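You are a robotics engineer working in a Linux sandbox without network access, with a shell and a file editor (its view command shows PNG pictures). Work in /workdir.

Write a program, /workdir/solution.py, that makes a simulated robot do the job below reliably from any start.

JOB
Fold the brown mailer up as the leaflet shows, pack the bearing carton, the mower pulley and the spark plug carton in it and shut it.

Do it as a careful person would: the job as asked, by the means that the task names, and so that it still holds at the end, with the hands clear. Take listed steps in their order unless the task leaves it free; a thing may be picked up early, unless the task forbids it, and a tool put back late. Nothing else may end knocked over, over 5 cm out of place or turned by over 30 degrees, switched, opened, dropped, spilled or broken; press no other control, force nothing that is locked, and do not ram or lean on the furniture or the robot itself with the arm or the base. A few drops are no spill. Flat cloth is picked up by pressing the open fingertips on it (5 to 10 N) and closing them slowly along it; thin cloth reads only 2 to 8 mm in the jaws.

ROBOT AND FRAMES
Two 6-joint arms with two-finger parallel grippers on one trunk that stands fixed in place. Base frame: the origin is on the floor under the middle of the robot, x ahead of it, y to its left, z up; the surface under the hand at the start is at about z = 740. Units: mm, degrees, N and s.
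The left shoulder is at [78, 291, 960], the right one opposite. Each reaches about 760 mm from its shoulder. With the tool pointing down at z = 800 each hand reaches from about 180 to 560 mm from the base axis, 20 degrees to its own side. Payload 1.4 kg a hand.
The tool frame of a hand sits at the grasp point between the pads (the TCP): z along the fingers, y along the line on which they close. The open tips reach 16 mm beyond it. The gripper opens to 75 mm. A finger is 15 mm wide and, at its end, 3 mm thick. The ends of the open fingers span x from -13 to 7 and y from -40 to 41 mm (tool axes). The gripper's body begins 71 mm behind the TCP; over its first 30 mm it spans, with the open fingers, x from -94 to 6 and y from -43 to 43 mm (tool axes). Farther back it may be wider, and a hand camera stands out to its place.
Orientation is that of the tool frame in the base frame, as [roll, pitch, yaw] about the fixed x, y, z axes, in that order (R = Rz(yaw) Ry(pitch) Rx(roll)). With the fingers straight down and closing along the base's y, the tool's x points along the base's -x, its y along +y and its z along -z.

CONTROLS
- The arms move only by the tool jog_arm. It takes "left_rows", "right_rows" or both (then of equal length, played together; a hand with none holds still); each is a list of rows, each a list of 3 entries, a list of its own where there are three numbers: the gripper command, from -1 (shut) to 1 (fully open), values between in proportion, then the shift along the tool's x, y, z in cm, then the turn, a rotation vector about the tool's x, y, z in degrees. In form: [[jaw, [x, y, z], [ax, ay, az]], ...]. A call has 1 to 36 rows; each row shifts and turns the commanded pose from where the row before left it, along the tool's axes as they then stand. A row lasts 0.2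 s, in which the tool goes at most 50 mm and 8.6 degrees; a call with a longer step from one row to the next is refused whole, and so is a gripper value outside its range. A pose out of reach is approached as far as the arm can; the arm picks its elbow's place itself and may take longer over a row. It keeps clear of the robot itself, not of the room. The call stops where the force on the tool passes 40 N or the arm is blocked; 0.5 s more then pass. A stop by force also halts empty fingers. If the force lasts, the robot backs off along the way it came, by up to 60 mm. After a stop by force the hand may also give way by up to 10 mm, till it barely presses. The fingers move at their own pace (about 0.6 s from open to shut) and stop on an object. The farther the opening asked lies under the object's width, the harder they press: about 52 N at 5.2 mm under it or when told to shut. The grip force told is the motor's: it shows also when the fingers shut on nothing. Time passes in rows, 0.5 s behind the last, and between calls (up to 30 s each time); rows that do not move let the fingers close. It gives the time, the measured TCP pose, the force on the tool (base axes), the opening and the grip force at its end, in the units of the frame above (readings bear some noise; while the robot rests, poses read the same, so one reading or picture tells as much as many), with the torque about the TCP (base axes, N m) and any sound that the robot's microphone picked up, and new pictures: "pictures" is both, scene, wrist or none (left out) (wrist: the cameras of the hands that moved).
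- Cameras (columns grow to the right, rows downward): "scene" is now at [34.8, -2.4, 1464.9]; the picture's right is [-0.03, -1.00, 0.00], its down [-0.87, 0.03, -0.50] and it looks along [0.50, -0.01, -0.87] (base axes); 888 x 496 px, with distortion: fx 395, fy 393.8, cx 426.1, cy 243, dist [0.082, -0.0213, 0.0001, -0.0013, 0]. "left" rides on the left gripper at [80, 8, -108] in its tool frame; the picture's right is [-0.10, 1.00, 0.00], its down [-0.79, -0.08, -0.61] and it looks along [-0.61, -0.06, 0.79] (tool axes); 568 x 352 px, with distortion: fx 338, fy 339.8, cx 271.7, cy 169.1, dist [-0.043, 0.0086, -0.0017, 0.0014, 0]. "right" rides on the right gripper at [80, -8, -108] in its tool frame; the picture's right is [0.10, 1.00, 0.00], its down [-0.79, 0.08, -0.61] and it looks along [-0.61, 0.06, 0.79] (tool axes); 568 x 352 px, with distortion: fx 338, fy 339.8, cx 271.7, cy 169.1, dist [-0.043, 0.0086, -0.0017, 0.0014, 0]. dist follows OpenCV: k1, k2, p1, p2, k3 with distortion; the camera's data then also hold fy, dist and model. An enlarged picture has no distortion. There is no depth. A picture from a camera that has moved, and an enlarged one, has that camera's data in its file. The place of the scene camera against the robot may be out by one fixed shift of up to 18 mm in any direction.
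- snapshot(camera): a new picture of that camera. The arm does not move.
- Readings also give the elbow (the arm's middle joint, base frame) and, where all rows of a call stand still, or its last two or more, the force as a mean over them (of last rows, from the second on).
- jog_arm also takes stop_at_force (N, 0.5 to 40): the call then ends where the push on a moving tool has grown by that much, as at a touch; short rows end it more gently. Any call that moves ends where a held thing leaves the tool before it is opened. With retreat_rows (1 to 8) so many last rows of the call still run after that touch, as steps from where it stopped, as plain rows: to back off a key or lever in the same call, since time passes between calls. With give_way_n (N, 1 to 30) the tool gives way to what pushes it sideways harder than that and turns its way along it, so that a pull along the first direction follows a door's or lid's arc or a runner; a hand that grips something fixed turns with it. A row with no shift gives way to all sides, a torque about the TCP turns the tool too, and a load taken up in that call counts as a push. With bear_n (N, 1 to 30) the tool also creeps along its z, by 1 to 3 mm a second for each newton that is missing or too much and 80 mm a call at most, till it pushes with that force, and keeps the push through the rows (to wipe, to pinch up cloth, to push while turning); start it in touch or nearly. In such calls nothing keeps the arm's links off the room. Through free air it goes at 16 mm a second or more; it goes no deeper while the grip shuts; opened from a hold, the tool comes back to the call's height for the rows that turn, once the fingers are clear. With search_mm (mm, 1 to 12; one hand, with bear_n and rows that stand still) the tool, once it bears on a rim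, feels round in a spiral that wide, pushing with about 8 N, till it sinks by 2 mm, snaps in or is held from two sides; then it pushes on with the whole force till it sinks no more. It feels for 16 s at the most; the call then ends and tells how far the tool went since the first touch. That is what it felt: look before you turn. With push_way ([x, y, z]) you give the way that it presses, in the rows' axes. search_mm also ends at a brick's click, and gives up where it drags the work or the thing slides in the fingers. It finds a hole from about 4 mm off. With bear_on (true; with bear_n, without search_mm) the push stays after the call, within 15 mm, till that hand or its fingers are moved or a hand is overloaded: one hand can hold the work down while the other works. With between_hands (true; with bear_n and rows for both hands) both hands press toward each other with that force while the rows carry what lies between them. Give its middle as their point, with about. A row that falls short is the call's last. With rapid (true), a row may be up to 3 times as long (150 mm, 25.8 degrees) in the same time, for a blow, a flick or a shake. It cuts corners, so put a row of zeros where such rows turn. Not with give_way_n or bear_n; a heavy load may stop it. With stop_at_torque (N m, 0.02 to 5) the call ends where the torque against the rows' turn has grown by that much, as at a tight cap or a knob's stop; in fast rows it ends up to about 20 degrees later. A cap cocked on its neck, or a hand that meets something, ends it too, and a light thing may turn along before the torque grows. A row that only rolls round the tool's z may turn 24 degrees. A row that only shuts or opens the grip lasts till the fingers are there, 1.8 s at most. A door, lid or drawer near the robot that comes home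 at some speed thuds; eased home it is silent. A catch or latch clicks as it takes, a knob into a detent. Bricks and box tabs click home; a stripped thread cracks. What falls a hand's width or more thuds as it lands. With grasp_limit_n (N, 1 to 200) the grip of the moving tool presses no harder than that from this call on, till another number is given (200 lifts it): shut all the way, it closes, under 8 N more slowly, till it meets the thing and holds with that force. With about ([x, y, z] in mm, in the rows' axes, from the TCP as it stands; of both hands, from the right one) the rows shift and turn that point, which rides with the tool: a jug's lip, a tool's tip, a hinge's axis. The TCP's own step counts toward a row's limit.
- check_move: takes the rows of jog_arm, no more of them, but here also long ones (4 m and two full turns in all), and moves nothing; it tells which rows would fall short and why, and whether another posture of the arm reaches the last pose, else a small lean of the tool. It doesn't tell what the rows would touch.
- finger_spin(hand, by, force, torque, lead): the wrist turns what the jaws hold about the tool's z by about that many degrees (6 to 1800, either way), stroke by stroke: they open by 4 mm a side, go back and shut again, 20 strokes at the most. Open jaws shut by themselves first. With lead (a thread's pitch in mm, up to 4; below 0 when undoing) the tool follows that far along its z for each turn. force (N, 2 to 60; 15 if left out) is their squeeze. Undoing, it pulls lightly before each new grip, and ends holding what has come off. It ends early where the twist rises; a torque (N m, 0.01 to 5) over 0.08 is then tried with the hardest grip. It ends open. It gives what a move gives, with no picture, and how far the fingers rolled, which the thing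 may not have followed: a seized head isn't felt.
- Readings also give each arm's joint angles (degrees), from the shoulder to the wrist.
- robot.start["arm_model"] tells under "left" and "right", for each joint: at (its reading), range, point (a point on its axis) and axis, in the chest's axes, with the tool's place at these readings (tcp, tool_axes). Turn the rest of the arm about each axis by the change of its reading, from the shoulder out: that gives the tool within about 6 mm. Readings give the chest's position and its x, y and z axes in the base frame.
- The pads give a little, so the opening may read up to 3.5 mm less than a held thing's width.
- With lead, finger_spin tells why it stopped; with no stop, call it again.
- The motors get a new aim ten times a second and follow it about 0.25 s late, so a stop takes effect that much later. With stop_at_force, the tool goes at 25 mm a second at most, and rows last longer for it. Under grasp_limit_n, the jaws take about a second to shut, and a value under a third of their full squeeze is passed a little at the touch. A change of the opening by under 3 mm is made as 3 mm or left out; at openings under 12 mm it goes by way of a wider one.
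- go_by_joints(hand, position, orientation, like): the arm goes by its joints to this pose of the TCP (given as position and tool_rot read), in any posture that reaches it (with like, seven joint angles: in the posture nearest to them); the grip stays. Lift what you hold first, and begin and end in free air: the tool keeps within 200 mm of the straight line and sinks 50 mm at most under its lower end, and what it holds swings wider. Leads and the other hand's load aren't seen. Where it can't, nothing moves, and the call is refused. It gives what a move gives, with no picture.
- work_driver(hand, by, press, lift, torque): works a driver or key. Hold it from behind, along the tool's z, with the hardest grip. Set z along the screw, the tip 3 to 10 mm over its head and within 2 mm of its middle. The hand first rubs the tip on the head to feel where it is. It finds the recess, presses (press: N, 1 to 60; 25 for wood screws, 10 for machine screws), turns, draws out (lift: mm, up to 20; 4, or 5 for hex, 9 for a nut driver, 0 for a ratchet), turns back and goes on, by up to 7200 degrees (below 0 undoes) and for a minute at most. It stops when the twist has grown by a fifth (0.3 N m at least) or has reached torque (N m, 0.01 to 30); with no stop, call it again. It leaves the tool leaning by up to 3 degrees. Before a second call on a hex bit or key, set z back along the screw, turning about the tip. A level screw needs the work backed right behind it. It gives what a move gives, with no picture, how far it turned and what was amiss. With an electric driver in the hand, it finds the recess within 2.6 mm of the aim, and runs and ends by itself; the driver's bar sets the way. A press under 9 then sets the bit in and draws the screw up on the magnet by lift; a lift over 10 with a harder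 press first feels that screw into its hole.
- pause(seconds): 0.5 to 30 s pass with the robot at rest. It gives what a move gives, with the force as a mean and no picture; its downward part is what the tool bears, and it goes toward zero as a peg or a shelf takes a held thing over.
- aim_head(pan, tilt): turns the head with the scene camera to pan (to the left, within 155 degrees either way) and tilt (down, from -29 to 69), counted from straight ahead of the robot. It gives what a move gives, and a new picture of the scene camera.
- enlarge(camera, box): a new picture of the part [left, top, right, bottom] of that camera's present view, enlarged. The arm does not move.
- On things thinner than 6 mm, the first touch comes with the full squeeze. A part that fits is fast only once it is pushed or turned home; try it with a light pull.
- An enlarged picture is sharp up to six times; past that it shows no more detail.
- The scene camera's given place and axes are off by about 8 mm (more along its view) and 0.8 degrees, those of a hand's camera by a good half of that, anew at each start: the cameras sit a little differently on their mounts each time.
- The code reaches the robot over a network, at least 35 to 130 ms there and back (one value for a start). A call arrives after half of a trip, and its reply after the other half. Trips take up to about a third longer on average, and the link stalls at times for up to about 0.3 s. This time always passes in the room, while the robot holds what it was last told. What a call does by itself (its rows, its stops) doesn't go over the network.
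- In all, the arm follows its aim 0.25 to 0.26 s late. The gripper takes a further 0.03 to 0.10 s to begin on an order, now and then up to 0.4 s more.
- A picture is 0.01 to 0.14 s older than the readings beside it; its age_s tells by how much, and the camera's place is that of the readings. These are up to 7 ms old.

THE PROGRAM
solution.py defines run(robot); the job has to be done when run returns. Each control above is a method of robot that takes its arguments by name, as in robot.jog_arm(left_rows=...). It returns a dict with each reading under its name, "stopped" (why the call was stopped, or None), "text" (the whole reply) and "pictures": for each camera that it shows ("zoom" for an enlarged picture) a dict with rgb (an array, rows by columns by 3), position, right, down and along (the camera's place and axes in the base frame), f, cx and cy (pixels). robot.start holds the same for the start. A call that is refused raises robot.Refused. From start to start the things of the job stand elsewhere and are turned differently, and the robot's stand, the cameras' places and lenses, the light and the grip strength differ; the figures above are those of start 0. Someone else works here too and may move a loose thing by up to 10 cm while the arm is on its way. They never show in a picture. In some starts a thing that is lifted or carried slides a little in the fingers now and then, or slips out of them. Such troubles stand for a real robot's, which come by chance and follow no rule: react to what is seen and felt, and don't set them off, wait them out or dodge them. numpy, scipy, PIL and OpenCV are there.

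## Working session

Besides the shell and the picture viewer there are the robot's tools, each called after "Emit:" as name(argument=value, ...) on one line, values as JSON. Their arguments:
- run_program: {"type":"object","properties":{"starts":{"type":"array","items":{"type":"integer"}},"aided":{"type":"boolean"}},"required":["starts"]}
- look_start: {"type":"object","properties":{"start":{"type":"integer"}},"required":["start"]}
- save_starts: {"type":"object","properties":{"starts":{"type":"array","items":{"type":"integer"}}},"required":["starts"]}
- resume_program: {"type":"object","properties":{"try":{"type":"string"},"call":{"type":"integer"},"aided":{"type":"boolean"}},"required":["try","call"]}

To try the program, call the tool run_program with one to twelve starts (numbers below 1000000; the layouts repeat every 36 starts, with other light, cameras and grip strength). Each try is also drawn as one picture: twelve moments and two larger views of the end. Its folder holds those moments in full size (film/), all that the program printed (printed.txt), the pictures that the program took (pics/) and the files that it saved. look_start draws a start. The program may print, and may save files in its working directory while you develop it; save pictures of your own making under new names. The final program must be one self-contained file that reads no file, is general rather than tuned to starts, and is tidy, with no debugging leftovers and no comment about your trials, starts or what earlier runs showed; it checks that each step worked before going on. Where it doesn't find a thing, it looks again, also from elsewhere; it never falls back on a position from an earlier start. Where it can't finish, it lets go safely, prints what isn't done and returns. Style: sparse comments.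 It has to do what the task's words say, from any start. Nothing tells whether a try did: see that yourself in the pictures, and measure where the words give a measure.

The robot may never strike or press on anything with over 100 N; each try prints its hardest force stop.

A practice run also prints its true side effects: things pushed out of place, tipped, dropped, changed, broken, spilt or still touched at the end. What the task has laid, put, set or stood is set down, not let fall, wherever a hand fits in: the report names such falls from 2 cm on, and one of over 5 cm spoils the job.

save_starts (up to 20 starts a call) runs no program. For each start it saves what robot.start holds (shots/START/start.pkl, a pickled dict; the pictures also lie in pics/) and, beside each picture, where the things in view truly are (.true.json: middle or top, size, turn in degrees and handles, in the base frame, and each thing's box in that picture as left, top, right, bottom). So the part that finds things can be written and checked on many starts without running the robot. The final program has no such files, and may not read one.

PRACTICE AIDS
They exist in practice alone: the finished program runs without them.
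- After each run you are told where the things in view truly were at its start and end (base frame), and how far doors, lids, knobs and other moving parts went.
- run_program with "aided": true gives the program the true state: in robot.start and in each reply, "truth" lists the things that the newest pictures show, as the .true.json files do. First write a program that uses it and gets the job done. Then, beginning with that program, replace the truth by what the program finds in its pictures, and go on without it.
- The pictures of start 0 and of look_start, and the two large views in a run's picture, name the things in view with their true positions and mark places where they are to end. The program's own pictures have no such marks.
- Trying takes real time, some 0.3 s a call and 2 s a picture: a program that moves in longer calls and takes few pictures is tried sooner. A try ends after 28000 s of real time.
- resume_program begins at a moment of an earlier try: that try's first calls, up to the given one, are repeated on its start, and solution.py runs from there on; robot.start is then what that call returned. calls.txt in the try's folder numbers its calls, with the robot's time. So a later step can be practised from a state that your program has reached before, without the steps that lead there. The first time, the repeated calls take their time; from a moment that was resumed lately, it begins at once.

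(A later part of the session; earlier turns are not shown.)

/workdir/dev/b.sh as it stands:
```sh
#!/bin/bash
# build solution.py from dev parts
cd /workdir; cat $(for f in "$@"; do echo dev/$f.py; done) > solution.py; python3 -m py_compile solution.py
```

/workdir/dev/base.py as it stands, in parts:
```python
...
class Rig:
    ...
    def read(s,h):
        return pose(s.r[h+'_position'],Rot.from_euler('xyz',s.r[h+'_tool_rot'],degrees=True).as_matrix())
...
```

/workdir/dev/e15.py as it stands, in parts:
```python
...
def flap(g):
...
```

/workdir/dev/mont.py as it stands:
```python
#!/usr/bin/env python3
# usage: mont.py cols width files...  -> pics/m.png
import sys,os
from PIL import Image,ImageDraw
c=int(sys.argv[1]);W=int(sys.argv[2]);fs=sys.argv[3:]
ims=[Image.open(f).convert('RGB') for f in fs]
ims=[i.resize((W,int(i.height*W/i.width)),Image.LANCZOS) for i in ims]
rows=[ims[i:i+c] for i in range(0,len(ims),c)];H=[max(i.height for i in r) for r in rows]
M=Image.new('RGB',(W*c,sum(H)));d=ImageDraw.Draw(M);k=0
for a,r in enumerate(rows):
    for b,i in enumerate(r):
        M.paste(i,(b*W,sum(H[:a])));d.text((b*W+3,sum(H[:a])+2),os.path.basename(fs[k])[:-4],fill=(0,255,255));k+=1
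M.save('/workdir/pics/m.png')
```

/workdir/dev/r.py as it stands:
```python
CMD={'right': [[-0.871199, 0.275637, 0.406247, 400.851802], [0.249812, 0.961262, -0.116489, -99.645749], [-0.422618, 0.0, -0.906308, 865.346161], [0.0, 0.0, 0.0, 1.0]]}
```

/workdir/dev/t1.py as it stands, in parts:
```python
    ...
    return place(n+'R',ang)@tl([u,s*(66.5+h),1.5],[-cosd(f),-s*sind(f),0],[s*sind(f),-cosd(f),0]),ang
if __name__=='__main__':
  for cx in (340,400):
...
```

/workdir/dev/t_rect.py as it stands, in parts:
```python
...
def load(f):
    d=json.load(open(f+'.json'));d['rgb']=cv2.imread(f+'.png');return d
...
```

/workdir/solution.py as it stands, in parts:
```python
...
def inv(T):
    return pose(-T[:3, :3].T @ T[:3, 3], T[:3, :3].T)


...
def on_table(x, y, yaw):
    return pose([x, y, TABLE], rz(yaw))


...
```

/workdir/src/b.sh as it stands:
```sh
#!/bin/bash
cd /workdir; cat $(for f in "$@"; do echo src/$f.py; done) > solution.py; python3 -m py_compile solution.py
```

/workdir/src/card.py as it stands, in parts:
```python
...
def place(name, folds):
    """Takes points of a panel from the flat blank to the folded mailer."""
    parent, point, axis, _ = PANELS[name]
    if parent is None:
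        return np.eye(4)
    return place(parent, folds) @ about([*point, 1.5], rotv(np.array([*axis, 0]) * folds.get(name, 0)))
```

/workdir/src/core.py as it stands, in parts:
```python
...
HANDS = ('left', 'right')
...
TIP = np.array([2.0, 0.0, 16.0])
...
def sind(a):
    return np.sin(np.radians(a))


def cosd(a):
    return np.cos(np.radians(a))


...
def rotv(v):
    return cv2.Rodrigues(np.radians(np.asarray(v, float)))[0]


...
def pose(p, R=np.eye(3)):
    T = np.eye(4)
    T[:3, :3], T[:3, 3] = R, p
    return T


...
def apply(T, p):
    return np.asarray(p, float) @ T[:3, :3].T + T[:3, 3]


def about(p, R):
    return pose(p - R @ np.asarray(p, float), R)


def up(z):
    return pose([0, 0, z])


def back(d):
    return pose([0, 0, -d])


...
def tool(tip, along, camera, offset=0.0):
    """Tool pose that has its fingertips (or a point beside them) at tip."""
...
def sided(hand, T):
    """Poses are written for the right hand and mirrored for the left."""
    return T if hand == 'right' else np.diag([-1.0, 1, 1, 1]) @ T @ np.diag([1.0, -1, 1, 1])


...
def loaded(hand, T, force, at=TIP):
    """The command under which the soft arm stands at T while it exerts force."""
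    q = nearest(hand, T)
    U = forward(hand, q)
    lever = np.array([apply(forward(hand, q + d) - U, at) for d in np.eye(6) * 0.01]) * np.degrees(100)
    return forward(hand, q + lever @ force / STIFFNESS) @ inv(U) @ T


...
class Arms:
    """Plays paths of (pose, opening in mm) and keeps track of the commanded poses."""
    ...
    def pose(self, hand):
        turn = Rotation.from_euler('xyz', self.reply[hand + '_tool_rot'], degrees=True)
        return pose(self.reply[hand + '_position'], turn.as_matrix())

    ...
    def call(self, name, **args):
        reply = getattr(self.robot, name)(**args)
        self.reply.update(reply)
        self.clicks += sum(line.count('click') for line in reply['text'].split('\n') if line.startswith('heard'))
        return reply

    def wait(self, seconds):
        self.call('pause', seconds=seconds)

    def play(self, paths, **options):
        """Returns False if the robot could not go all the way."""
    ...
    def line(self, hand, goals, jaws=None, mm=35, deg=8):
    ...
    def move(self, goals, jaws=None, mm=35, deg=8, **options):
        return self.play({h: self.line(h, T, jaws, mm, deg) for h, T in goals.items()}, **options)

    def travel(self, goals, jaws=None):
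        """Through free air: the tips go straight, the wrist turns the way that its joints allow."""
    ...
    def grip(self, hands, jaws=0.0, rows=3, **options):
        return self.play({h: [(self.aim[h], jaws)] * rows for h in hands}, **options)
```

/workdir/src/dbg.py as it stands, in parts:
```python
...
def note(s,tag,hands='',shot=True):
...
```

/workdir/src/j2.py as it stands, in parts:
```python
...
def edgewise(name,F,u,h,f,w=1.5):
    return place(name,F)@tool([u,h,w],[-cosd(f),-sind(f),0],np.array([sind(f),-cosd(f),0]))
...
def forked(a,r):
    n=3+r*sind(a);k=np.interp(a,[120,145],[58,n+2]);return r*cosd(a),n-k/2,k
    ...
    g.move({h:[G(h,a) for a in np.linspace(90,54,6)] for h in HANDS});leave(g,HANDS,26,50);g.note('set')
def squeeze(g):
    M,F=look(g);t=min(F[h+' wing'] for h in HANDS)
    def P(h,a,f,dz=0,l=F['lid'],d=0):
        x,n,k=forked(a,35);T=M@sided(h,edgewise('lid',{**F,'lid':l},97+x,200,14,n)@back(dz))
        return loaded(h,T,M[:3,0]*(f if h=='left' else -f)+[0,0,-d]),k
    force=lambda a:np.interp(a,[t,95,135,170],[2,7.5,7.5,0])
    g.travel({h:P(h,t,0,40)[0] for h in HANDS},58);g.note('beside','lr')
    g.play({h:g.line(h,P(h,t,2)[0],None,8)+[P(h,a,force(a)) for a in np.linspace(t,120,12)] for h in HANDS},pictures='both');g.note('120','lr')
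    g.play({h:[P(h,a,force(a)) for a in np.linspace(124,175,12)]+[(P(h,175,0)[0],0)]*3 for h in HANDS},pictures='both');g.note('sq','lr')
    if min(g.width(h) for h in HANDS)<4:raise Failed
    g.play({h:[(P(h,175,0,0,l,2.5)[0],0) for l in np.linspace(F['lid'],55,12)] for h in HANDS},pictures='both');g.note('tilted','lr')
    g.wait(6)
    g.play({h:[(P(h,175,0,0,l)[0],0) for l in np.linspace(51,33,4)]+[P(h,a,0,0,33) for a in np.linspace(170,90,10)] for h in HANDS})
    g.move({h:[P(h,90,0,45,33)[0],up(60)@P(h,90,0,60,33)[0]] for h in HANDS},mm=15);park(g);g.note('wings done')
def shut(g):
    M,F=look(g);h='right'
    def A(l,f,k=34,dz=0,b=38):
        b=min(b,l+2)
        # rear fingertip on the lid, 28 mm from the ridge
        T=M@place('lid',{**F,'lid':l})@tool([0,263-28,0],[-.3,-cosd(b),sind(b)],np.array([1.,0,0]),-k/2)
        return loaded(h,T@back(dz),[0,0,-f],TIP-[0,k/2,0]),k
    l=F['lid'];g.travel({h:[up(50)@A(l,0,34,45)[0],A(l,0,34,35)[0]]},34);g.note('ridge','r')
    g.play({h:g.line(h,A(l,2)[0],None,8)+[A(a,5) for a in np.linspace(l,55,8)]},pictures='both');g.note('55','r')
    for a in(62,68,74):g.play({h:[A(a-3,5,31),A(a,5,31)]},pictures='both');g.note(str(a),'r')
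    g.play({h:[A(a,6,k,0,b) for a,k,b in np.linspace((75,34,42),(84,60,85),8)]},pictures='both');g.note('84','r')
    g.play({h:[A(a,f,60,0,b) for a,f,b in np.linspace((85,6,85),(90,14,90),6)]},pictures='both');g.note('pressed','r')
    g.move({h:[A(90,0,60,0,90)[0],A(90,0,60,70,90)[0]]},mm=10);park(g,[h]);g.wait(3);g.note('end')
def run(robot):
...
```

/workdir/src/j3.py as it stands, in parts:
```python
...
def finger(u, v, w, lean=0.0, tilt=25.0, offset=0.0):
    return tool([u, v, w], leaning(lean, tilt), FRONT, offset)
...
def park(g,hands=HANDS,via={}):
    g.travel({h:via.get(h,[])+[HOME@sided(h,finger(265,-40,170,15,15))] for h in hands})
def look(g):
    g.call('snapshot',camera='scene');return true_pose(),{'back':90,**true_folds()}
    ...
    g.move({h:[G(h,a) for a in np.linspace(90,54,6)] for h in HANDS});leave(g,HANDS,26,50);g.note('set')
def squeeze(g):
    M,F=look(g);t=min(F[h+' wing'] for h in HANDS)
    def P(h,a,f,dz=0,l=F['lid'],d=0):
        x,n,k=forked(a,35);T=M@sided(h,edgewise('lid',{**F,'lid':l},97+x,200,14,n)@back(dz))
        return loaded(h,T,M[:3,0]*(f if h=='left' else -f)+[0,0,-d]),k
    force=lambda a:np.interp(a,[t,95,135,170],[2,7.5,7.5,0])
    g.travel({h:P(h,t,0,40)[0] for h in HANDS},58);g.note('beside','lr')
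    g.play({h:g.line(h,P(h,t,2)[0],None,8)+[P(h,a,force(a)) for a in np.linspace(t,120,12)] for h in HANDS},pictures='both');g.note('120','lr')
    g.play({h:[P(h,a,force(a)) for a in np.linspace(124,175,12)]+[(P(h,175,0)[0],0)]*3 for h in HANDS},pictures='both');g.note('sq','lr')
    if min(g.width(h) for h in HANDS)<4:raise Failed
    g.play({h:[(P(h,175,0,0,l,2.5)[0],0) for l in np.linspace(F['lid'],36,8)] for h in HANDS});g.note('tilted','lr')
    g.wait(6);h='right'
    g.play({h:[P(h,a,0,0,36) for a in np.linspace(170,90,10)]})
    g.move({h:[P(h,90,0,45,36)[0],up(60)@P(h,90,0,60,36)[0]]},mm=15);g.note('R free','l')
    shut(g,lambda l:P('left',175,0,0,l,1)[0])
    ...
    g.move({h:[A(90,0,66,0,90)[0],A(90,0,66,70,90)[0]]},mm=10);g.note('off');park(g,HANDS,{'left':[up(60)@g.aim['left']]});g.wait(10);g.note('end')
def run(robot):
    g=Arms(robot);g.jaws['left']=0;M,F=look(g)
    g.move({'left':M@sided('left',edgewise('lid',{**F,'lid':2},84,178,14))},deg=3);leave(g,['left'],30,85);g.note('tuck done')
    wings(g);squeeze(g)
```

View /workdir/pics/m.png

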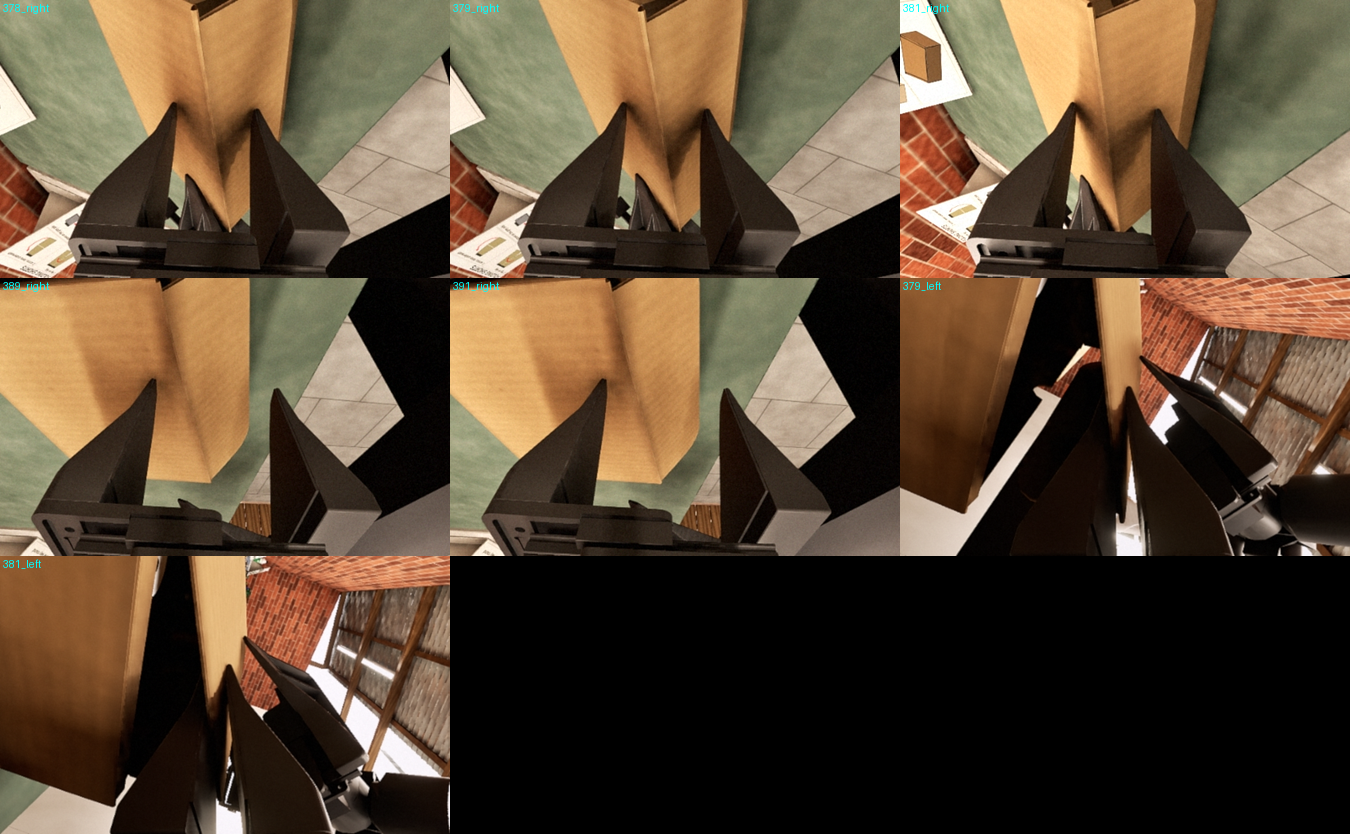

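```bash
cd /workdir && cat > dev/res2.py <<'E'
# usage: res2.py RUN clock  -> src/r.py with the commanded poses after the last jog at/before that clock
import sys,pickle,glob,numpy as np
d=glob.glob('/workdir/runs/%s_*'%sys.argv[1])[0];L=pickle.load(open(d+'/log.pkl','rb'));t=float(sys.argv[2])
a,r,n=[x for x in L if x[1]['clock']<=t][-1][:3]
open('/workdir/src/r.py','w').write('AIM0={%s}\n'%','.join("'%s':np.array(%s)"%(h,T.round(9).tolist()) for h,T in a.items()))
print(r['clock'],[l for l in open(d+'/calls.txt') if ' %.1f s'%r['clock'] in l])
E
python3 dev/res2.py 051 746; python3 - <<'E'
s=open('/workdir/src/j3.py').read()
s=s[:s.index("def squeeze(")]+'''
def run(robot):
    g=Arms(robot);g.aim=dict(AIM0);g.jaws={'left':0,'right':46};h='right'
    def eye():
        g.call('snapshot',camera='right');return look(g)
    k=46
    for i in range(5):
        M,F=eye();print(k,F['tuck'])
        if F['tuck']>109:break
        k=min(k-3,k*sind((180-113)/2)/sind((180-F['tuck'])/2));g.grip([h],k)
    g.note('closed','lr');l0=F['lid']
    base={s:g.pose(s) for s in HANDS};hinge=apply(M,[0,66.5,68])
    def turn(s,l,f):return loaded(s,about(hinge,rotv(M[:3,0]*(l-l0)))@base[s],[0,0,-f])
    for a,b in((l0,56),(57,64),(65,70)):
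        g.play({h:[(turn(h,l,7),k) for l in np.linspace(a,b,5)],'left':[(turn('left',l,-2),0) for l in np.linspace(a,b,5)]},pictures='both');g.note(str(b),'lr')
    g.play({h:[(turn(h,70,4),k)]});g.grip(['left'],14);g.move({'left':turn('left',70,0)@back(70)},mm=12);g.note('L out','r')
    M,F=eye()
    def A(l,f,k=44,dz=0,b=35):
        T=M@place('lid',{**F,'lid':l})@tool([20,263-30,0],[-.3,-cosd(b),sind(b)],np.array([1.,0,0]),-k/2)
        return loaded(h,T@back(dz),[0,0,-f],TIP-[0,k/2,0]),k
    g.play({h:[A(a,5,k,0,b) for a,k,b in np.linspace((F['lid'],k,40),(82,66,80),8)]},pictures='both');g.note('80','r')
    g.play({h:[A(a,f,66,0,b) for a,f,b in np.linspace((82,6,82),(90,14,90),6)]},pictures='both');g.note('pressed','r')
    g.move({h:[A(90,0,66,0,90)[0],A(90,0,66,70,90)[0]]},mm=10);g.note('off');park(g,HANDS,{'left':[up(60)@g.aim['left']]});g.wait(20);g.note('end')
'''
open('/workdir/src/j4.py','w').write(s)
E
src/b.sh core card dbg r j4
```

```text
745.4 ['335 745.4 s jog_arm\n']
```

Emit:
resume_program(try="runs/051_start7", call=335, aided=true)

```text
start 7: the program ran to its end; ended at 806 s after 43 calls; force stops 0; side effects: none; picture: runs/052_start7/film.png
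truly, at the start (base frame, mm): brown mailer middle [367.0, -46.0, 741.0], turned -90.0 degrees; bearing carton middle [418.0, 270.0, 748.0], turned 34.0 degrees; brown mailer inside top [371.0, -46.0, 743.0], turned -90.0 degrees; mower pulley middle [452.0, -342.0, 748.0], turned -23.0 degrees; spark plug carton middle [492.0, 403.0, 749.0], turned -170.0 degrees; brown mailer left inner wall middle [368.0, 169.0, 741.0], turned to 0.0 degrees (shut 90.0, open 0.0); brown mailer right front ear middle [268.0, -180.0, 741.0], turned to -0.0 degrees (shut 90.0, open 0.0); brown mailer right outer wall middle [367.0, -188.0, 741.0], turned to 0.0 degrees (shut 90.0, open 0.0); brown mailer front wall middle [268.0, -45.0, 741.0], turned to 0.0 degrees (shut 90.0, open 0.0); brown mailer left wall top middle [368.0, 133.0, 741.0], turned to 0.0 degrees (shut 90.0, open 0.0); brown mailer right wall top middle [366.0, -225.0, 741.0], turned to 0.0 degrees (shut 90.0, open 0.0); brown mailer left outer wall middle [368.0, 96.0, 741.0], turned to 0.0 degrees (shut 90.0, open 0.0); brown mailer left front ear middle [269.0, 90.0, 741.0], turned to -0.0 degrees (shut 90.0, open 0.0); brown mailer right inner wall middle [366.0, -261.0, 741.0], turned to 0.0 degrees (shut 90.0, open 0.0); brown mailer right back ear middle [465.0, -181.0, 741.0], turned to 0.0 degrees (shut 90.0, open 0.0); brown mailer back wall middle [467.0, -46.0, 741.0], turned to -0.0 degrees (shut 90.0, open 0.0)
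truly, at the end (base frame, mm): brown mailer middle [430.0, -14.0, 741.0], turned -71.0 degrees; bearing carton middle [421.0, 26.0, 751.0], turned 17.0 degrees; brown mailer inside top [433.0, -13.0, 743.0], turned -71.0 degrees; mower pulley middle [446.0, -69.0, 751.0], turned 92.0 degrees; spark plug carton middle [430.0, -30.0, 752.0], turned -164.0 degrees; brown mailer right lid wing middle [457.0, -102.0, 829.0], turned to 102.7 degrees (shut 90.0, open 0.0); brown mailer right front ear middle [428.0, -126.0, 774.0], turned to 89.6 degrees (shut 90.0, open 0.0); brown mailer left wall top middle [396.0, 85.0, 809.0], turned to 80.7 degrees (shut 90.0, open 0.0); brown mailer left lid wing middle [398.0, 71.0, 829.0], turned to 103.2 degrees (shut 90.0, open 0.0); brown mailer right wall top middle [463.0, -114.0, 809.0], turned to 83.3 degrees (shut 90.0, open 0.0); brown mailer tuck flap middle [367.0, -35.0, 878.0], turned to 55.6 degrees (shut 90.0, open 0.0); brown mailer left outer wall middle [395.0, 89.0, 775.0], turned to 89.7 degrees (shut 90.0, open 0.0); brown mailer right outer wall middle [464.0, -117.0, 775.0], turned to 89.6 degrees (shut 90.0, open 0.0); brown mailer left inner wall middle [397.0, 82.0, 777.0], turned to 98.7 degrees (shut 90.0, open 0.0); brown mailer right inner wall middle [462.0, -110.0, 776.0], turned to 96.1 degrees (shut 90.0, open 0.0); brown mailer front wall middle [366.0, -36.0, 775.0], turned to 89.5 degrees (shut 90.0, open 0.0)
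truly, parts that move: brown mailer left inner wall turns from 90 (shut) to 0 (open) degrees: 0 at the start, 0 to 99 on the way, 98.7 at the end; brown mailer right front ear turns from 90 (shut) to 0 (open) degrees: -0 at the start, -0 to 89.6 on the way, 89.6 at the end; brown mailer right outer wall turns from 90 (shut) to 0 (open) degrees: 0 at the start, 0 to 89.6 on the way, 89.6 at the end; brown mailer front wall turns from 90 (shut) to 0 (open) degrees: 0 at the start, 0 to 89.5 on the way, 89.5 at the end; brown mailer left wall top turns from 90 (shut) to 0 (open) degrees: 0 at the start, 0 to 80.7 on the way, 80.7 at the end; brown mailer right wall top turns from 90 (shut) to 0 (open) degrees: 0 at the start, 0 to 83.3 on the way, 83.3 at the end; brown mailer left outer wall turns from 90 (shut) to 0 (open) degrees: 0 at the start, 0 to 89.7 on the way, 89.7 at the end; brown mailer left front ear turns from 90 (shut) to 0 (open) degrees: -0 at the start, -0 to -0 on the way, -0 at the end
46 96.0
 >> stopped in row 2 (right hand): the held thing left the tool
37.943416551384544 93.7
 >> stopped in row 2 (right hand): the held thing left the tool
30.621505025607014 88.2
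23.535053962227874 95.2
19.264156515322735 95.3
 >> stopped in row 1 (right hand): the held thing left the tool
closed 757 (399,-35,1 -76/0) L[-64 12 114] e[5 -2 10] w7 R[21 -17 157] e[-1 -1 39] w17 front=90 li=99 lo=90 lt=81 lw=172 lid=44 rfe=90 ri=96 ro=90 rt=83 rw=103 tuck=82
56 759 (401,-33,3 -76/1) L[-62 1 103] e[-3 -5 -14] w7 R[22 -38 140] e[-10 21 25] w16 lid=56 tuck=76
64 761 (403,-31,4 -77/2) L[-60 -6 94] e[-3 -4 -15] w7 R[24 -47 125] e[-13 29 28] w16 back=91 lid=65 tuck=78
70 763 (408,-27,8 -76/4) L[-56 -10 90] e[-2 -1 -12] w7 R[25 -54 114] e[-15 37 32] w16 lid=72
L out 767 (410,-26,0 -76/0) R[25 -58 107] e[-9 21 13] w15 lw=103 lid=74 tuck=56
80 770 (429,-13,0 -72/0) R[24 -75 83] e[-3 32 16] w66 lid=83
pressed 772 (429,-13,0 -72/0) R[23 -78 80] e[-13 59 44] w66
off 775 (429,-14,0 -72/0) lid=64
end 806 (430,-14,0 -71/0) lid=51
```

```bash
cd /workdir
python3 - <<'E'
s=open('/workdir/src/j2.py').read()
a=s[:s.index("def squeeze(")];b=s[s.index("def shut("):s.index("def run(")]
b=b.replace("[A(a,5) for a in np.linspace(l,55,8)]","[A(a,6) for a in np.linspace(l,55,4)]").replace("for a in(62,68,74):","for a in(64,72):").replace("g.wait(3);g.note('end')","g.note('off');g.wait(30);g.note('end')")
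s=a+'''def squeeze(g):
    M,F=look(g);t=min(F[h+' wing'] for h in HANDS)
    def P(h,a,f,dz=0,l=F['lid'],d=0):
        x,n,k=forked(a,35);T=M@sided(h,edgewise('lid',{**F,'lid':l},97+x,212,14,n)@back(dz))
        return loaded(h,T,M[:3,0]*(f if h=='left' else -f)+[0,0,-d]),k
    force=lambda a:np.interp(a,[t,95],[2,6])
    g.travel({h:P(h,t,0,40)[0] for h in HANDS},58);g.note('beside','lr')
    g.play({h:g.line(h,P(h,t,2)[0],None,8)+[P(h,a,force(a)) for a in np.linspace(t,108,12)] for h in HANDS},pictures='both');g.note('108','lr')
    for a,b in((F['lid'],30),(33,54)):
        g.play({h:[P(h,108,6,0,l,3) for l in np.linspace(a,b,8)] for h in HANDS},pictures='both');g.note('tilted','lr')
    g.move({h:[P(h,90,0,0,54,1)[0],P(h,90,0,45,54)[0],up(60)@P(h,90,0,60,45)[0]] for h in HANDS},mm=15);park(g);g.note('wings done')
'''+b+'''def run(robot):
    g=Arms(robot);g.note('start');squeeze(g);shut(g)
'''
open('/workdir/src/j5.py','w').write(s)
E
src/b.sh core card dbg j5
```

```text
(no output)
```

Emit:
resume_program(try="runs/048_start7", call=327, aided=true)

```text
start 7: the program ran to its end; ended at 812 s after 38 calls; force stops 3, the hardest at 43 N; side effects: spares box right dust is still touched; picture: runs/053_start7/film.png
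truly, at the start (base frame, mm): brown mailer middle [367.0, -46.0, 741.0], turned -90.0 degrees; bearing carton middle [418.0, 270.0, 748.0], turned 34.0 degrees; brown mailer inside top [371.0, -46.0, 743.0], turned -90.0 degrees; mower pulley middle [452.0, -342.0, 748.0], turned -23.0 degrees; spark plug carton middle [492.0, 403.0, 749.0], turned -170.0 degrees; brown mailer left inner wall middle [368.0, 169.0, 741.0], turned to 0.0 degrees (shut 90.0, open 0.0); brown mailer right front ear middle [268.0, -180.0, 741.0], turned to -0.0 degrees (shut 90.0, open 0.0); brown mailer right outer wall middle [367.0, -188.0, 741.0], turned to 0.0 degrees (shut 90.0, open 0.0); brown mailer front wall middle [268.0, -45.0, 741.0], turned to 0.0 degrees (shut 90.0, open 0.0); brown mailer left wall top middle [368.0, 133.0, 741.0], turned to 0.0 degrees (shut 90.0, open 0.0); brown mailer right wall top middle [366.0, -225.0, 741.0], turned to 0.0 degrees (shut 90.0, open 0.0); brown mailer left outer wall middle [368.0, 96.0, 741.0], turned to 0.0 degrees (shut 90.0, open 0.0); brown mailer left front ear middle [269.0, 90.0, 741.0], turned to -0.0 degrees (shut 90.0, open 0.0); brown mailer right inner wall middle [366.0, -261.0, 741.0], turned to 0.0 degrees (shut 90.0, open 0.0); brown mailer right back ear middle [465.0, -181.0, 741.0], turned to 0.0 degrees (shut 90.0, open 0.0); brown mailer back wall middle [467.0, -46.0, 741.0], turned to -0.0 degrees (shut 90.0, open 0.0)
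truly, at the end (base frame, mm): brown mailer middle [394.0, -106.0, 742.0], turned -130.0 degrees; bearing carton middle [466.0, -73.0, 751.0], turned -40.0 degrees; brown mailer inside top [397.0, -109.0, 743.0], turned -130.0 degrees; mower pulley middle [415.0, -140.0, 751.0], turned 36.0 degrees; spark plug carton middle [430.0, -98.0, 752.0], turned 140.0 degrees; brown mailer right lid wing middle [362.0, -233.0, 876.0], turned to 36.2 degrees (shut 90.0, open 0.0); brown mailer right wall top middle [326.0, -186.0, 809.0], turned to 83.3 degrees (shut 90.0, open 0.0); brown mailer tuck flap middle [430.0, -137.0, 933.0], turned to 103.0 degrees (shut 90.0, open 0.0); brown mailer right outer wall middle [323.0, -189.0, 775.0], turned to 89.6 degrees (shut 90.0, open 0.0); brown mailer lid middle [449.0, -153.0, 873.0], turned to -3.1 degrees (shut 90.0, open 0.0); brown mailer right inner wall middle [328.0, -183.0, 776.0], turned to 96.1 degrees (shut 90.0, open 0.0); brown mailer back wall middle [445.0, -150.0, 775.0], turned to 89.0 degrees (shut 90.0, open 0.0); brown mailer front wall middle [343.0, -63.0, 775.0], turned to 89.6 degrees (shut 90.0, open 0.0); brown mailer left lid wing middle [504.0, -55.0, 876.0], turned to 58.4 degrees (shut 90.0, open 0.0); brown mailer left wall top middle [462.0, -26.0, 808.0], turned to 93.8 degrees (shut 90.0, open 0.0); brown mailer left back ear middle [490.0, -50.0, 774.0], turned to 89.6 degrees (shut 90.0, open 0.0)
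truly, parts that move: brown mailer left inner wall turns from 90 (shut) to 0 (open) degrees: 0 at the start, 0 to 99.1 on the way, 85.6 at the end; brown mailer right front ear turns from 90 (shut) to 0 (open) degrees: -0 at the start, -0 to 89.6 on the way, 89.6 at the end; brown mailer right outer wall turns from 90 (shut) to 0 (open) degrees: 0 at the start, 0 to 89.6 on the way, 89.6 at the end; brown mailer front wall turns from 90 (shut) to 0 (open) degrees: 0 at the start, 0 to 89.6 on the way, 89.6 at the end; brown mailer left wall top turns from 90 (shut) to 0 (open) degrees: 0 at the start, 0 to 96.1 on the way, 93.8 at the end; brown mailer right wall top turns from 90 (shut) to 0 (open) degrees: 0 at the start, 0 to 83.3 on the way, 83.3 at the end; brown mailer left outer wall turns from 90 (shut) to 0 (open) degrees: 0 at the start, 0 to 89.7 on the way, 89.6 at the end; brown mailer left front ear turns from 90 (shut) to 0 (open) degrees: -0 at the start, -0 to -0 on the way, -0 at the end
start 734 (380,-25,0 -86/0) li=99 lo=90 lt=80 lw=50 lid=6 rbe=90 ri=96 ro=90 rt=83 rw=58 tuck=103
beside 739 (380,-25,0 -86/0) L[-159 56 156] e[-1 -1 0] w58 R[158 57 158] e[0 -0 1] w58
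108 744 (375,-29,0 -85/0) L[-81 51 153] e[-5 -0 -2] w58 R[76 53 149] e[8 3 -5] w58 lw=122 rfe=90 rw=122
tilted 746 (371,-30,1 -84/0) L[-84 20 128] e[-2 1 2] w58 R[75 21 128] e[3 5 1] w58 lw=110 lid=18 rw=103
tilted 749 (368,-31,1 -84/0) L[-85 -1 99] e[-1 1 -1] w58 R[73 0 107] e[3 7 5] w58 front=90 lw=108 lid=41
wings done 760 (337,-137,111 -148/68) li=88 lt=93 lw=62 lid=24 rw=120
 >> stopped in row 1 (right hand): the force on the tool passed its limit at 41 N (the readings are from after the stop)
ridge 764 (295,-143,65 -154/36) R[-12 38 214] e[19 14 18] w56 back=88 li=86 lt=94 lid=4 rw=110
 >> stopped in row 10 (right hand): the force on the tool passed its limit at 43 N (the readings are from after the stop)
55 767 (301,-144,60 -163/34) R[-1 23 204] e[0 0 0] w56 lid=16
64 768 (420,-58,1 -164/0) R[90 8 113] e[-31 -4 17] w57 back=90 lw=60 lid=24 rw=106 tuck=106
72 769 (420,-56,5 -163/4) R[86 2 115] e[-35 -4 36] w55 li=84 lt=96 rw=116 tuck=112
84 772 (417,-50,0 -164/0) R[92 19 107] e[-41 16 37] w60 lw=58 lid=10 rw=69 tuck=103
 >> stopped in row 6 (right hand): the force on the tool passed its limit at 40 N (the readings are from after the stop)
pressed 774 (409,-41,0 -158/0) R[87 30 113] e[0 0 0] w60 lt=94 lid=5 tuck=105
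off 781 (394,-106,0 -130/0) lid=-3 rw=36 tuck=103
end 812 (394,-106,1 -130/0)
```

```bash
cd /workdir && P=runs/053_start7; ls $P/film | tr '\n' ' '; python3 dev/mont.py 3 480 $(ls $P/film/*_7[45]*s.png $P/film/*_760s.png 2>/dev/null| head -6) $(ls $P/pics/*_right.png | sed -n 3p) $(ls $P/pics/*_left.png | sed -n 3p); python3 - <<'E'
import pickle,sys,numpy as np
sys.path.insert(0,'/workdir')
from solution import *
L=pickle.load(open('runs/053_start7/log.pkl','rb'));M=on_table(380,-25,-86)
for a,r,n in L:
    if 748<r['clock']<761 and n!='snapshot':
        print('%.0f'%r['clock'],[(apply(inv(M),r[h+'_position']),apply(inv(M),a[h][:3,3]),np.array(r[h+'_joint angles'])[4:],r[h+'_grip_width']) for h in HANDS])
E
```

```text
00_732s.png 01_734s.png 02_744s.png 03_746s.png 04_749s.png 05_760s.png 06_767s.png 07_768s.png 08_769s.png 09_772s.png 10_781s.png 11_812s.png 749 [(array([-95., -19., 103.]), array([-94., -20., 104.]), array([-84.,  33., -66.]), 58.2), (array([ 94., -13., 110.]), array([ 91., -20., 105.]), array([-52.,  13., -89.]), 57.5)]
752 [(array([-171.,  -10.,  192.]), array([-170.,   -9.,  193.]), array([-31.,  19., -77.]), 58.2), (array([169., -14., 180.]), array([169., -11., 193.]), array([  11.,   11., -111.]), 57.3)]
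758 [(array([-297.,  -22.,  187.]), array([-296.,  -22.,  185.]), array([48., 74.,  1.]), 58.2), (array([224., -37., 201.]), array([241., -59., 185.]), array([44., 68.,  2.]), 56.6)]
759 [(array([-297.,  -22.,  187.]), array([-296.,  -22.,  185.]), array([48., 74.,  1.]), 58.2), (array([231., -39., 198.]), array([254., -77., 173.]), array([44., 71.,  2.]), 56.6)]
760 [(array([-297.,  -22.,  187.]), array([-296.,  -22.,  185.]), array([48., 74.,  1.]), 58.2), (array([234., -40., 194.]), array([261., -93., 163.]), array([44., 72.,  3.]), 56.6)]
```

View /workdir/pics/m.png

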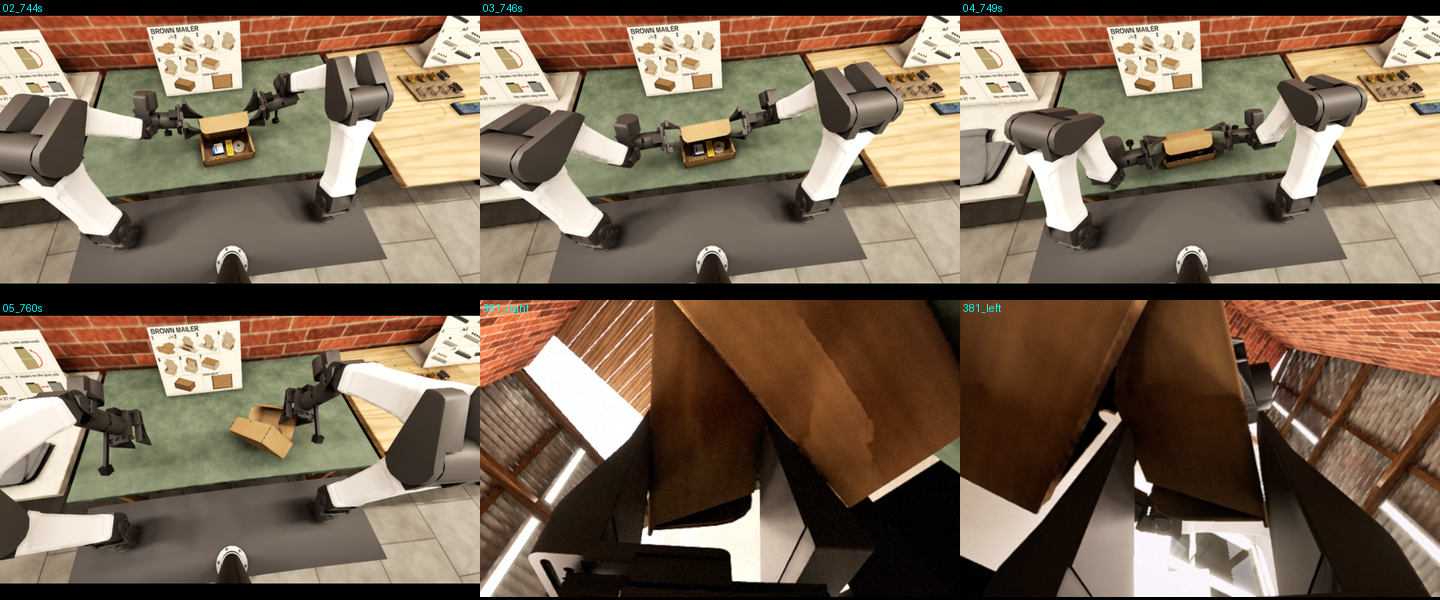

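```bash
cd /workdir
python3 dev/res2.py 051 737; python3 - <<'E'
s=open('/workdir/src/j3.py').read()
s=s[:s.index("def squeeze(")]+'''
def run(robot):
    g=Arms(robot);g.aim=dict(AIM0);g.jaws={'left':0,'right':58};h='right'
    def eye():
        g.call('snapshot',camera='right');return look(g)
    M,F=eye();l0=F['lid'];t=F['tuck'];base=g.pose('left');hinge=apply(M,[0,66.5,68])
    def both(l,a,f,dz=0,lid=3):
        Q=M@place('tuck',{**F,'lid':l,'tuck':a});p=apply(Q,[10,263+40,0]);force=Q[:3,2]*f
        T=tool(p,M[:3,:3]@[-.3,.42,-.9],M[:3,0],37.5)@back(dz)
        U=about(hinge,rotv(M[:3,0]*(l-l0)))@base
        return {h:(loaded(h,T,force,TIP+[0,37.5,0]),75),'left':(loaded('left',U,-force*[1,1,.8]-[0,0,lid],apply(inv(U),p)),0)}
    def go(steps,**k):g.play({s:[x[s] for x in steps] for s in HANDS},**k)
    g.move({'left':[both(l,t,0)['left'][0] for l in np.linspace(l0,52,6)]});g.note('low','l')
    g.travel({h:[up(50)@both(54,t,0,45)[h][0],both(54,t,0,25)[h][0]]},75);g.note('ridge','lr')
    go([both(54,t,0,d) for d in(16,8,0)]+[both(54,a,np.interp(a,[t,95],[1,9])) for a in np.linspace(t,100,12)],pictures='both');g.note('100','lr')
    a=100
    for i in range(4):
        _,G=eye()
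        if G['tuck']>109:break
        b=a+min(20,113-G['tuck']);go([both(54,x,9) for x in np.linspace(a,b,4)]);a=b;g.note('push %d'%a,'lr')
    for x,y in((54,62),(63,69)):
        go([both(l,a,9) for l in np.linspace(x,y,5)],pictures='both');g.note(str(y),'lr')
    go([both(69,a,f) for f in(7,5,3,1,0)]+[both(69,a-25,0,0),both(69,a-25,0,50)],pictures='both');g.note('in','lr')
    M,G=eye()
    def A(l,f,dz=0):
        T=M@finger(*apply(place('lid',{**F,'lid':l}),[20,263-22,0]),15,5)@back(dz)
        return loaded(h,T,[0,0,-f]),0
    l=G['lid'];g.travel({h:[A(l,0,40)[0],A(l,0,20)[0]]},0);g.move({h:A(l,2)[0]},mm=7);g.note('on','lr')
    g.grip(['left'],14);g.move({'left':g.pose('left')@back(70)},mm=12);g.note('L out','r')
    g.play({h:[A(a,5) for a in np.linspace(l,88,8)]},pictures='both');g.note('88','r')
    g.play({h:[A(90,f) for f in (6,9,12,15)]},pictures='both');g.note('pressed','r')
    g.move({h:[A(90,0)[0],A(90,0,70)[0]]},mm=10);g.note('off');park(g,HANDS,{'left':[up(60)@g.aim['left']]});g.wait(30);g.note('end');g.wait(30);g.note('end')
'''
open('/workdir/src/j6.py','w').write(s)
E
src/b.sh core card dbg r j6
```

```text
735.5 ['329 735.5 s jog_arm\n', '330 735.5 s snapshot\n']
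```

Emit:
resume_program(try="runs/051_start7", call=329, aided=true)

```text
start 7: the program ran to its end; ended at 843 s after 45 calls; force stops 0; side effects: none; picture: runs/054_start7/film.png
truly, at the start (base frame, mm): brown mailer middle [367.0, -46.0, 741.0], turned -90.0 degrees; bearing carton middle [418.0, 270.0, 748.0], turned 34.0 degrees; brown mailer inside top [371.0, -46.0, 743.0], turned -90.0 degrees; mower pulley middle [452.0, -342.0, 748.0], turned -23.0 degrees; spark plug carton middle [492.0, 403.0, 749.0], turned -170.0 degrees; brown mailer left inner wall middle [368.0, 169.0, 741.0], turned to 0.0 degrees (shut 90.0, open 0.0); brown mailer right front ear middle [268.0, -180.0, 741.0], turned to -0.0 degrees (shut 90.0, open 0.0); brown mailer right outer wall middle [367.0, -188.0, 741.0], turned to 0.0 degrees (shut 90.0, open 0.0); brown mailer front wall middle [268.0, -45.0, 741.0], turned to 0.0 degrees (shut 90.0, open 0.0); brown mailer left wall top middle [368.0, 133.0, 741.0], turned to 0.0 degrees (shut 90.0, open 0.0); brown mailer right wall top middle [366.0, -225.0, 741.0], turned to 0.0 degrees (shut 90.0, open 0.0); brown mailer left outer wall middle [368.0, 96.0, 741.0], turned to 0.0 degrees (shut 90.0, open 0.0); brown mailer left front ear middle [269.0, 90.0, 741.0], turned to -0.0 degrees (shut 90.0, open 0.0); brown mailer right inner wall middle [366.0, -261.0, 741.0], turned to 0.0 degrees (shut 90.0, open 0.0); brown mailer right back ear middle [465.0, -181.0, 741.0], turned to 0.0 degrees (shut 90.0, open 0.0); brown mailer back wall middle [467.0, -46.0, 741.0], turned to -0.0 degrees (shut 90.0, open 0.0)
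truly, at the end (base frame, mm): brown mailer middle [382.0, -23.0, 741.0], turned -77.0 degrees; mower pulley middle [394.0, -79.0, 751.0], turned 86.0 degrees; spark plug carton middle [382.0, -39.0, 752.0], turned -169.0 degrees; brown mailer right wall top middle [406.0, -126.0, 809.0], turned to 83.3 degrees (shut 90.0, open 0.0); brown mailer right front ear middle [370.0, -134.0, 774.0], turned to 89.6 degrees (shut 90.0, open 0.0); brown mailer right lid wing middle [400.0, -113.0, 791.0], turned to 102.8 degrees (shut 90.0, open 0.0); brown mailer right outer wall middle [407.0, -129.0, 775.0], turned to 89.6 degrees (shut 90.0, open 0.0); brown mailer right inner wall middle [405.0, -122.0, 776.0], turned to 96.1 degrees (shut 90.0, open 0.0); brown mailer left wall top middle [358.0, 79.0, 809.0], turned to 80.5 degrees (shut 90.0, open 0.0); brown mailer left outer wall middle [357.0, 82.0, 775.0], turned to 89.7 degrees (shut 90.0, open 0.0); brown mailer left lid wing middle [358.0, 65.0, 791.0], turned to 103.3 degrees (shut 90.0, open 0.0); brown mailer left inner wall middle [359.0, 75.0, 777.0], turned to 98.8 degrees (shut 90.0, open 0.0); brown mailer tuck flap middle [320.0, -38.0, 792.0], turned to 95.6 degrees (shut 90.0, open 0.0); brown mailer lid middle [383.0, -23.0, 816.0], turned to 83.0 degrees (shut 90.0, open 0.0); brown mailer front wall middle [317.0, -39.0, 775.0], turned to 88.9 degrees (shut 90.0, open 0.0); brown mailer back wall middle [447.0, -8.0, 775.0], turned to 90.7 degrees (shut 90.0, open 0.0)
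truly, parts that move: brown mailer left inner wall turns from 90 (shut) to 0 (open) degrees: 0 at the start, 0 to 99 on the way, 98.8 at the end; brown mailer right front ear turns from 90 (shut) to 0 (open) degrees: -0 at the start, -0 to 89.6 on the way, 89.6 at the end; brown mailer right outer wall turns from 90 (shut) to 0 (open) degrees: 0 at the start, 0 to 89.6 on the way, 89.6 at the end; brown mailer front wall turns from 90 (shut) to 0 (open) degrees: 0 at the start, 0 to 89.5 on the way, 88.9 at the end; brown mailer left wall top turns from 90 (shut) to 0 (open) degrees: 0 at the start, 0 to 80.5 on the way, 80.5 at the end; brown mailer right wall top turns from 90 (shut) to 0 (open) degrees: 0 at the start, 0 to 83.3 on the way, 83.3 at the end; brown mailer left outer wall turns from 90 (shut) to 0 (open) degrees: 0 at the start, 0 to 89.7 on the way, 89.7 at the end; brown mailer left front ear turns from 90 (shut) to 0 (open) degrees: -0 at the start, -0 to 89.6 on the way, 89.6 at the end
low 737 (388,-36,0 -81/0) L[-63 3 104] e[6 2 16] w7 back=91 front=90 lfe=90 li=99 lo=90 lt=80 lw=172 lid=51 ro=90 rt=83 rw=103 tuck=43
ridge 743 (388,-36,0 -81/0) L[-63 2 104] e[6 2 16] w7 R[16 -59 176] e[-2 -0 0] w75
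100 747 (382,-39,0 -77/0) L[-62 -4 101] e[-4 42 10] w7 R[16 -18 121] e[6 -37 -25] w75 lid=54 rfe=90 ri=96 tuck=104
push 108 748 (382,-39,0 -76/0) L[-62 -4 100] e[-0 47 16] w7 R[17 -14 119] e[8 -45 -32] w75 tuck=109
62 750 (384,-41,0 -76/0) L[-64 -11 90] e[4 50 23] w8 R[16 -12 105] e[12 -44 -37] w75 lid=62 tuck=115
69 752 (385,-41,0 -77/0) L[-65 -15 79] e[7 53 28] w8 R[15 -13 90] e[14 -47 -42] w75 lid=69
in 755 (385,-41,1 -77/0) L[-64 -8 82] e[11 -9 15] w8 R[16 -61 136] e[-1 0 -0] w75 front=88 tuck=101
on 763 (386,-41,1 -77/0) L[-64 -7 82] e[11 -8 15] w8 R[23 -36 110] e[1 3 9] w0
L out 766 (382,-23,0 -77/0) R[40 -34 110] e[-1 5 9] w0 lw=103
88 768 (382,-23,0 -77/0) R[41 -41 82] e[-4 9 22] w0 lid=83 tuck=96
pressed 770 (382,-23,0 -77/0) R[42 -42 79] e[-19 22 45] w0
off 773 (382,-23,0 -77/0)
end 812 (382,-23,0 -77/0)
end 843 (382,-23,0 -77/0)
```

```bash
cd /workdir
cat > dev/top.py <<'E'
import pickle,json,cv2,numpy as np,sys
def proj(c,P):
    R=np.array([c['right'],c['down'],c['along']]);p=(P-np.array(c['position']))@R.T
    x=p[...,0]/p[...,2];y=p[...,1]/p[...,2];k1,k2,p1,p2,k3=c.get('dist',[0]*5);r=x*x+y*y;d=1+k1*r+k2*r*r+k3*r**3
    return np.stack([c['f']*(x*d+2*p1*x*y+p2*(r+2*x*x))+c['cx'],c.get('fy',c['f'])*(y*d+p1*(r+2*y*y)+2*p2*x*y)+c['cy']],-1)
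if __name__=='__main__':
    T=[]
    for s in range(20):
        d=pickle.load(open(f'/workdir/shots/{s}/start.pkl','rb'));c=d['pictures']['scene']
        X,Y=np.meshgrid(np.arange(950,50,-4.),np.arange(800,-800,-4.),indexing='ij')
        m=proj(c,np.stack([X,Y,X*0+740],-1)).astype(np.float32);im=cv2.remap(c['rgb'],m[...,0],m[...,1],1)
        for x in(200,400,600,800):
            for y in range(-600,601,200):cv2.circle(im,((800-y)//4,(950-x)//4),1,(255,0,255),-1)
        cv2.putText(im,str(s),(3,14),0,.5,(0,255,255),1);T.append(im)
    cv2.imwrite('/workdir/pics/m.png',np.vstack([np.hstack(T[i:i+4]) for i in range(0,20,4)])[...,::-1])
    print({k:(v if k!='rgb' else v.shape) for k,v in c.items()})
E
python3 dev/top.py
```

```text
{'position': array([  40.5,   23.1, 1473.6]), 'right': array([ 0.2581, -0.9661,  0.    ]), 'down': array([-0.7834, -0.2093, -0.5853]), 'along': array([ 0.5655,  0.1511, -0.8108]), 'f': 309.5, 'cx': 426.1, 'cy': 243.0, 'fy': 308.6, 'dist': array([ 0.082 , -0.0213,  0.0001, -0.0013,  0.    ]), 'model': 'radial', 'age_s': 0.074, 'rgb': (496, 888, 3)}
```

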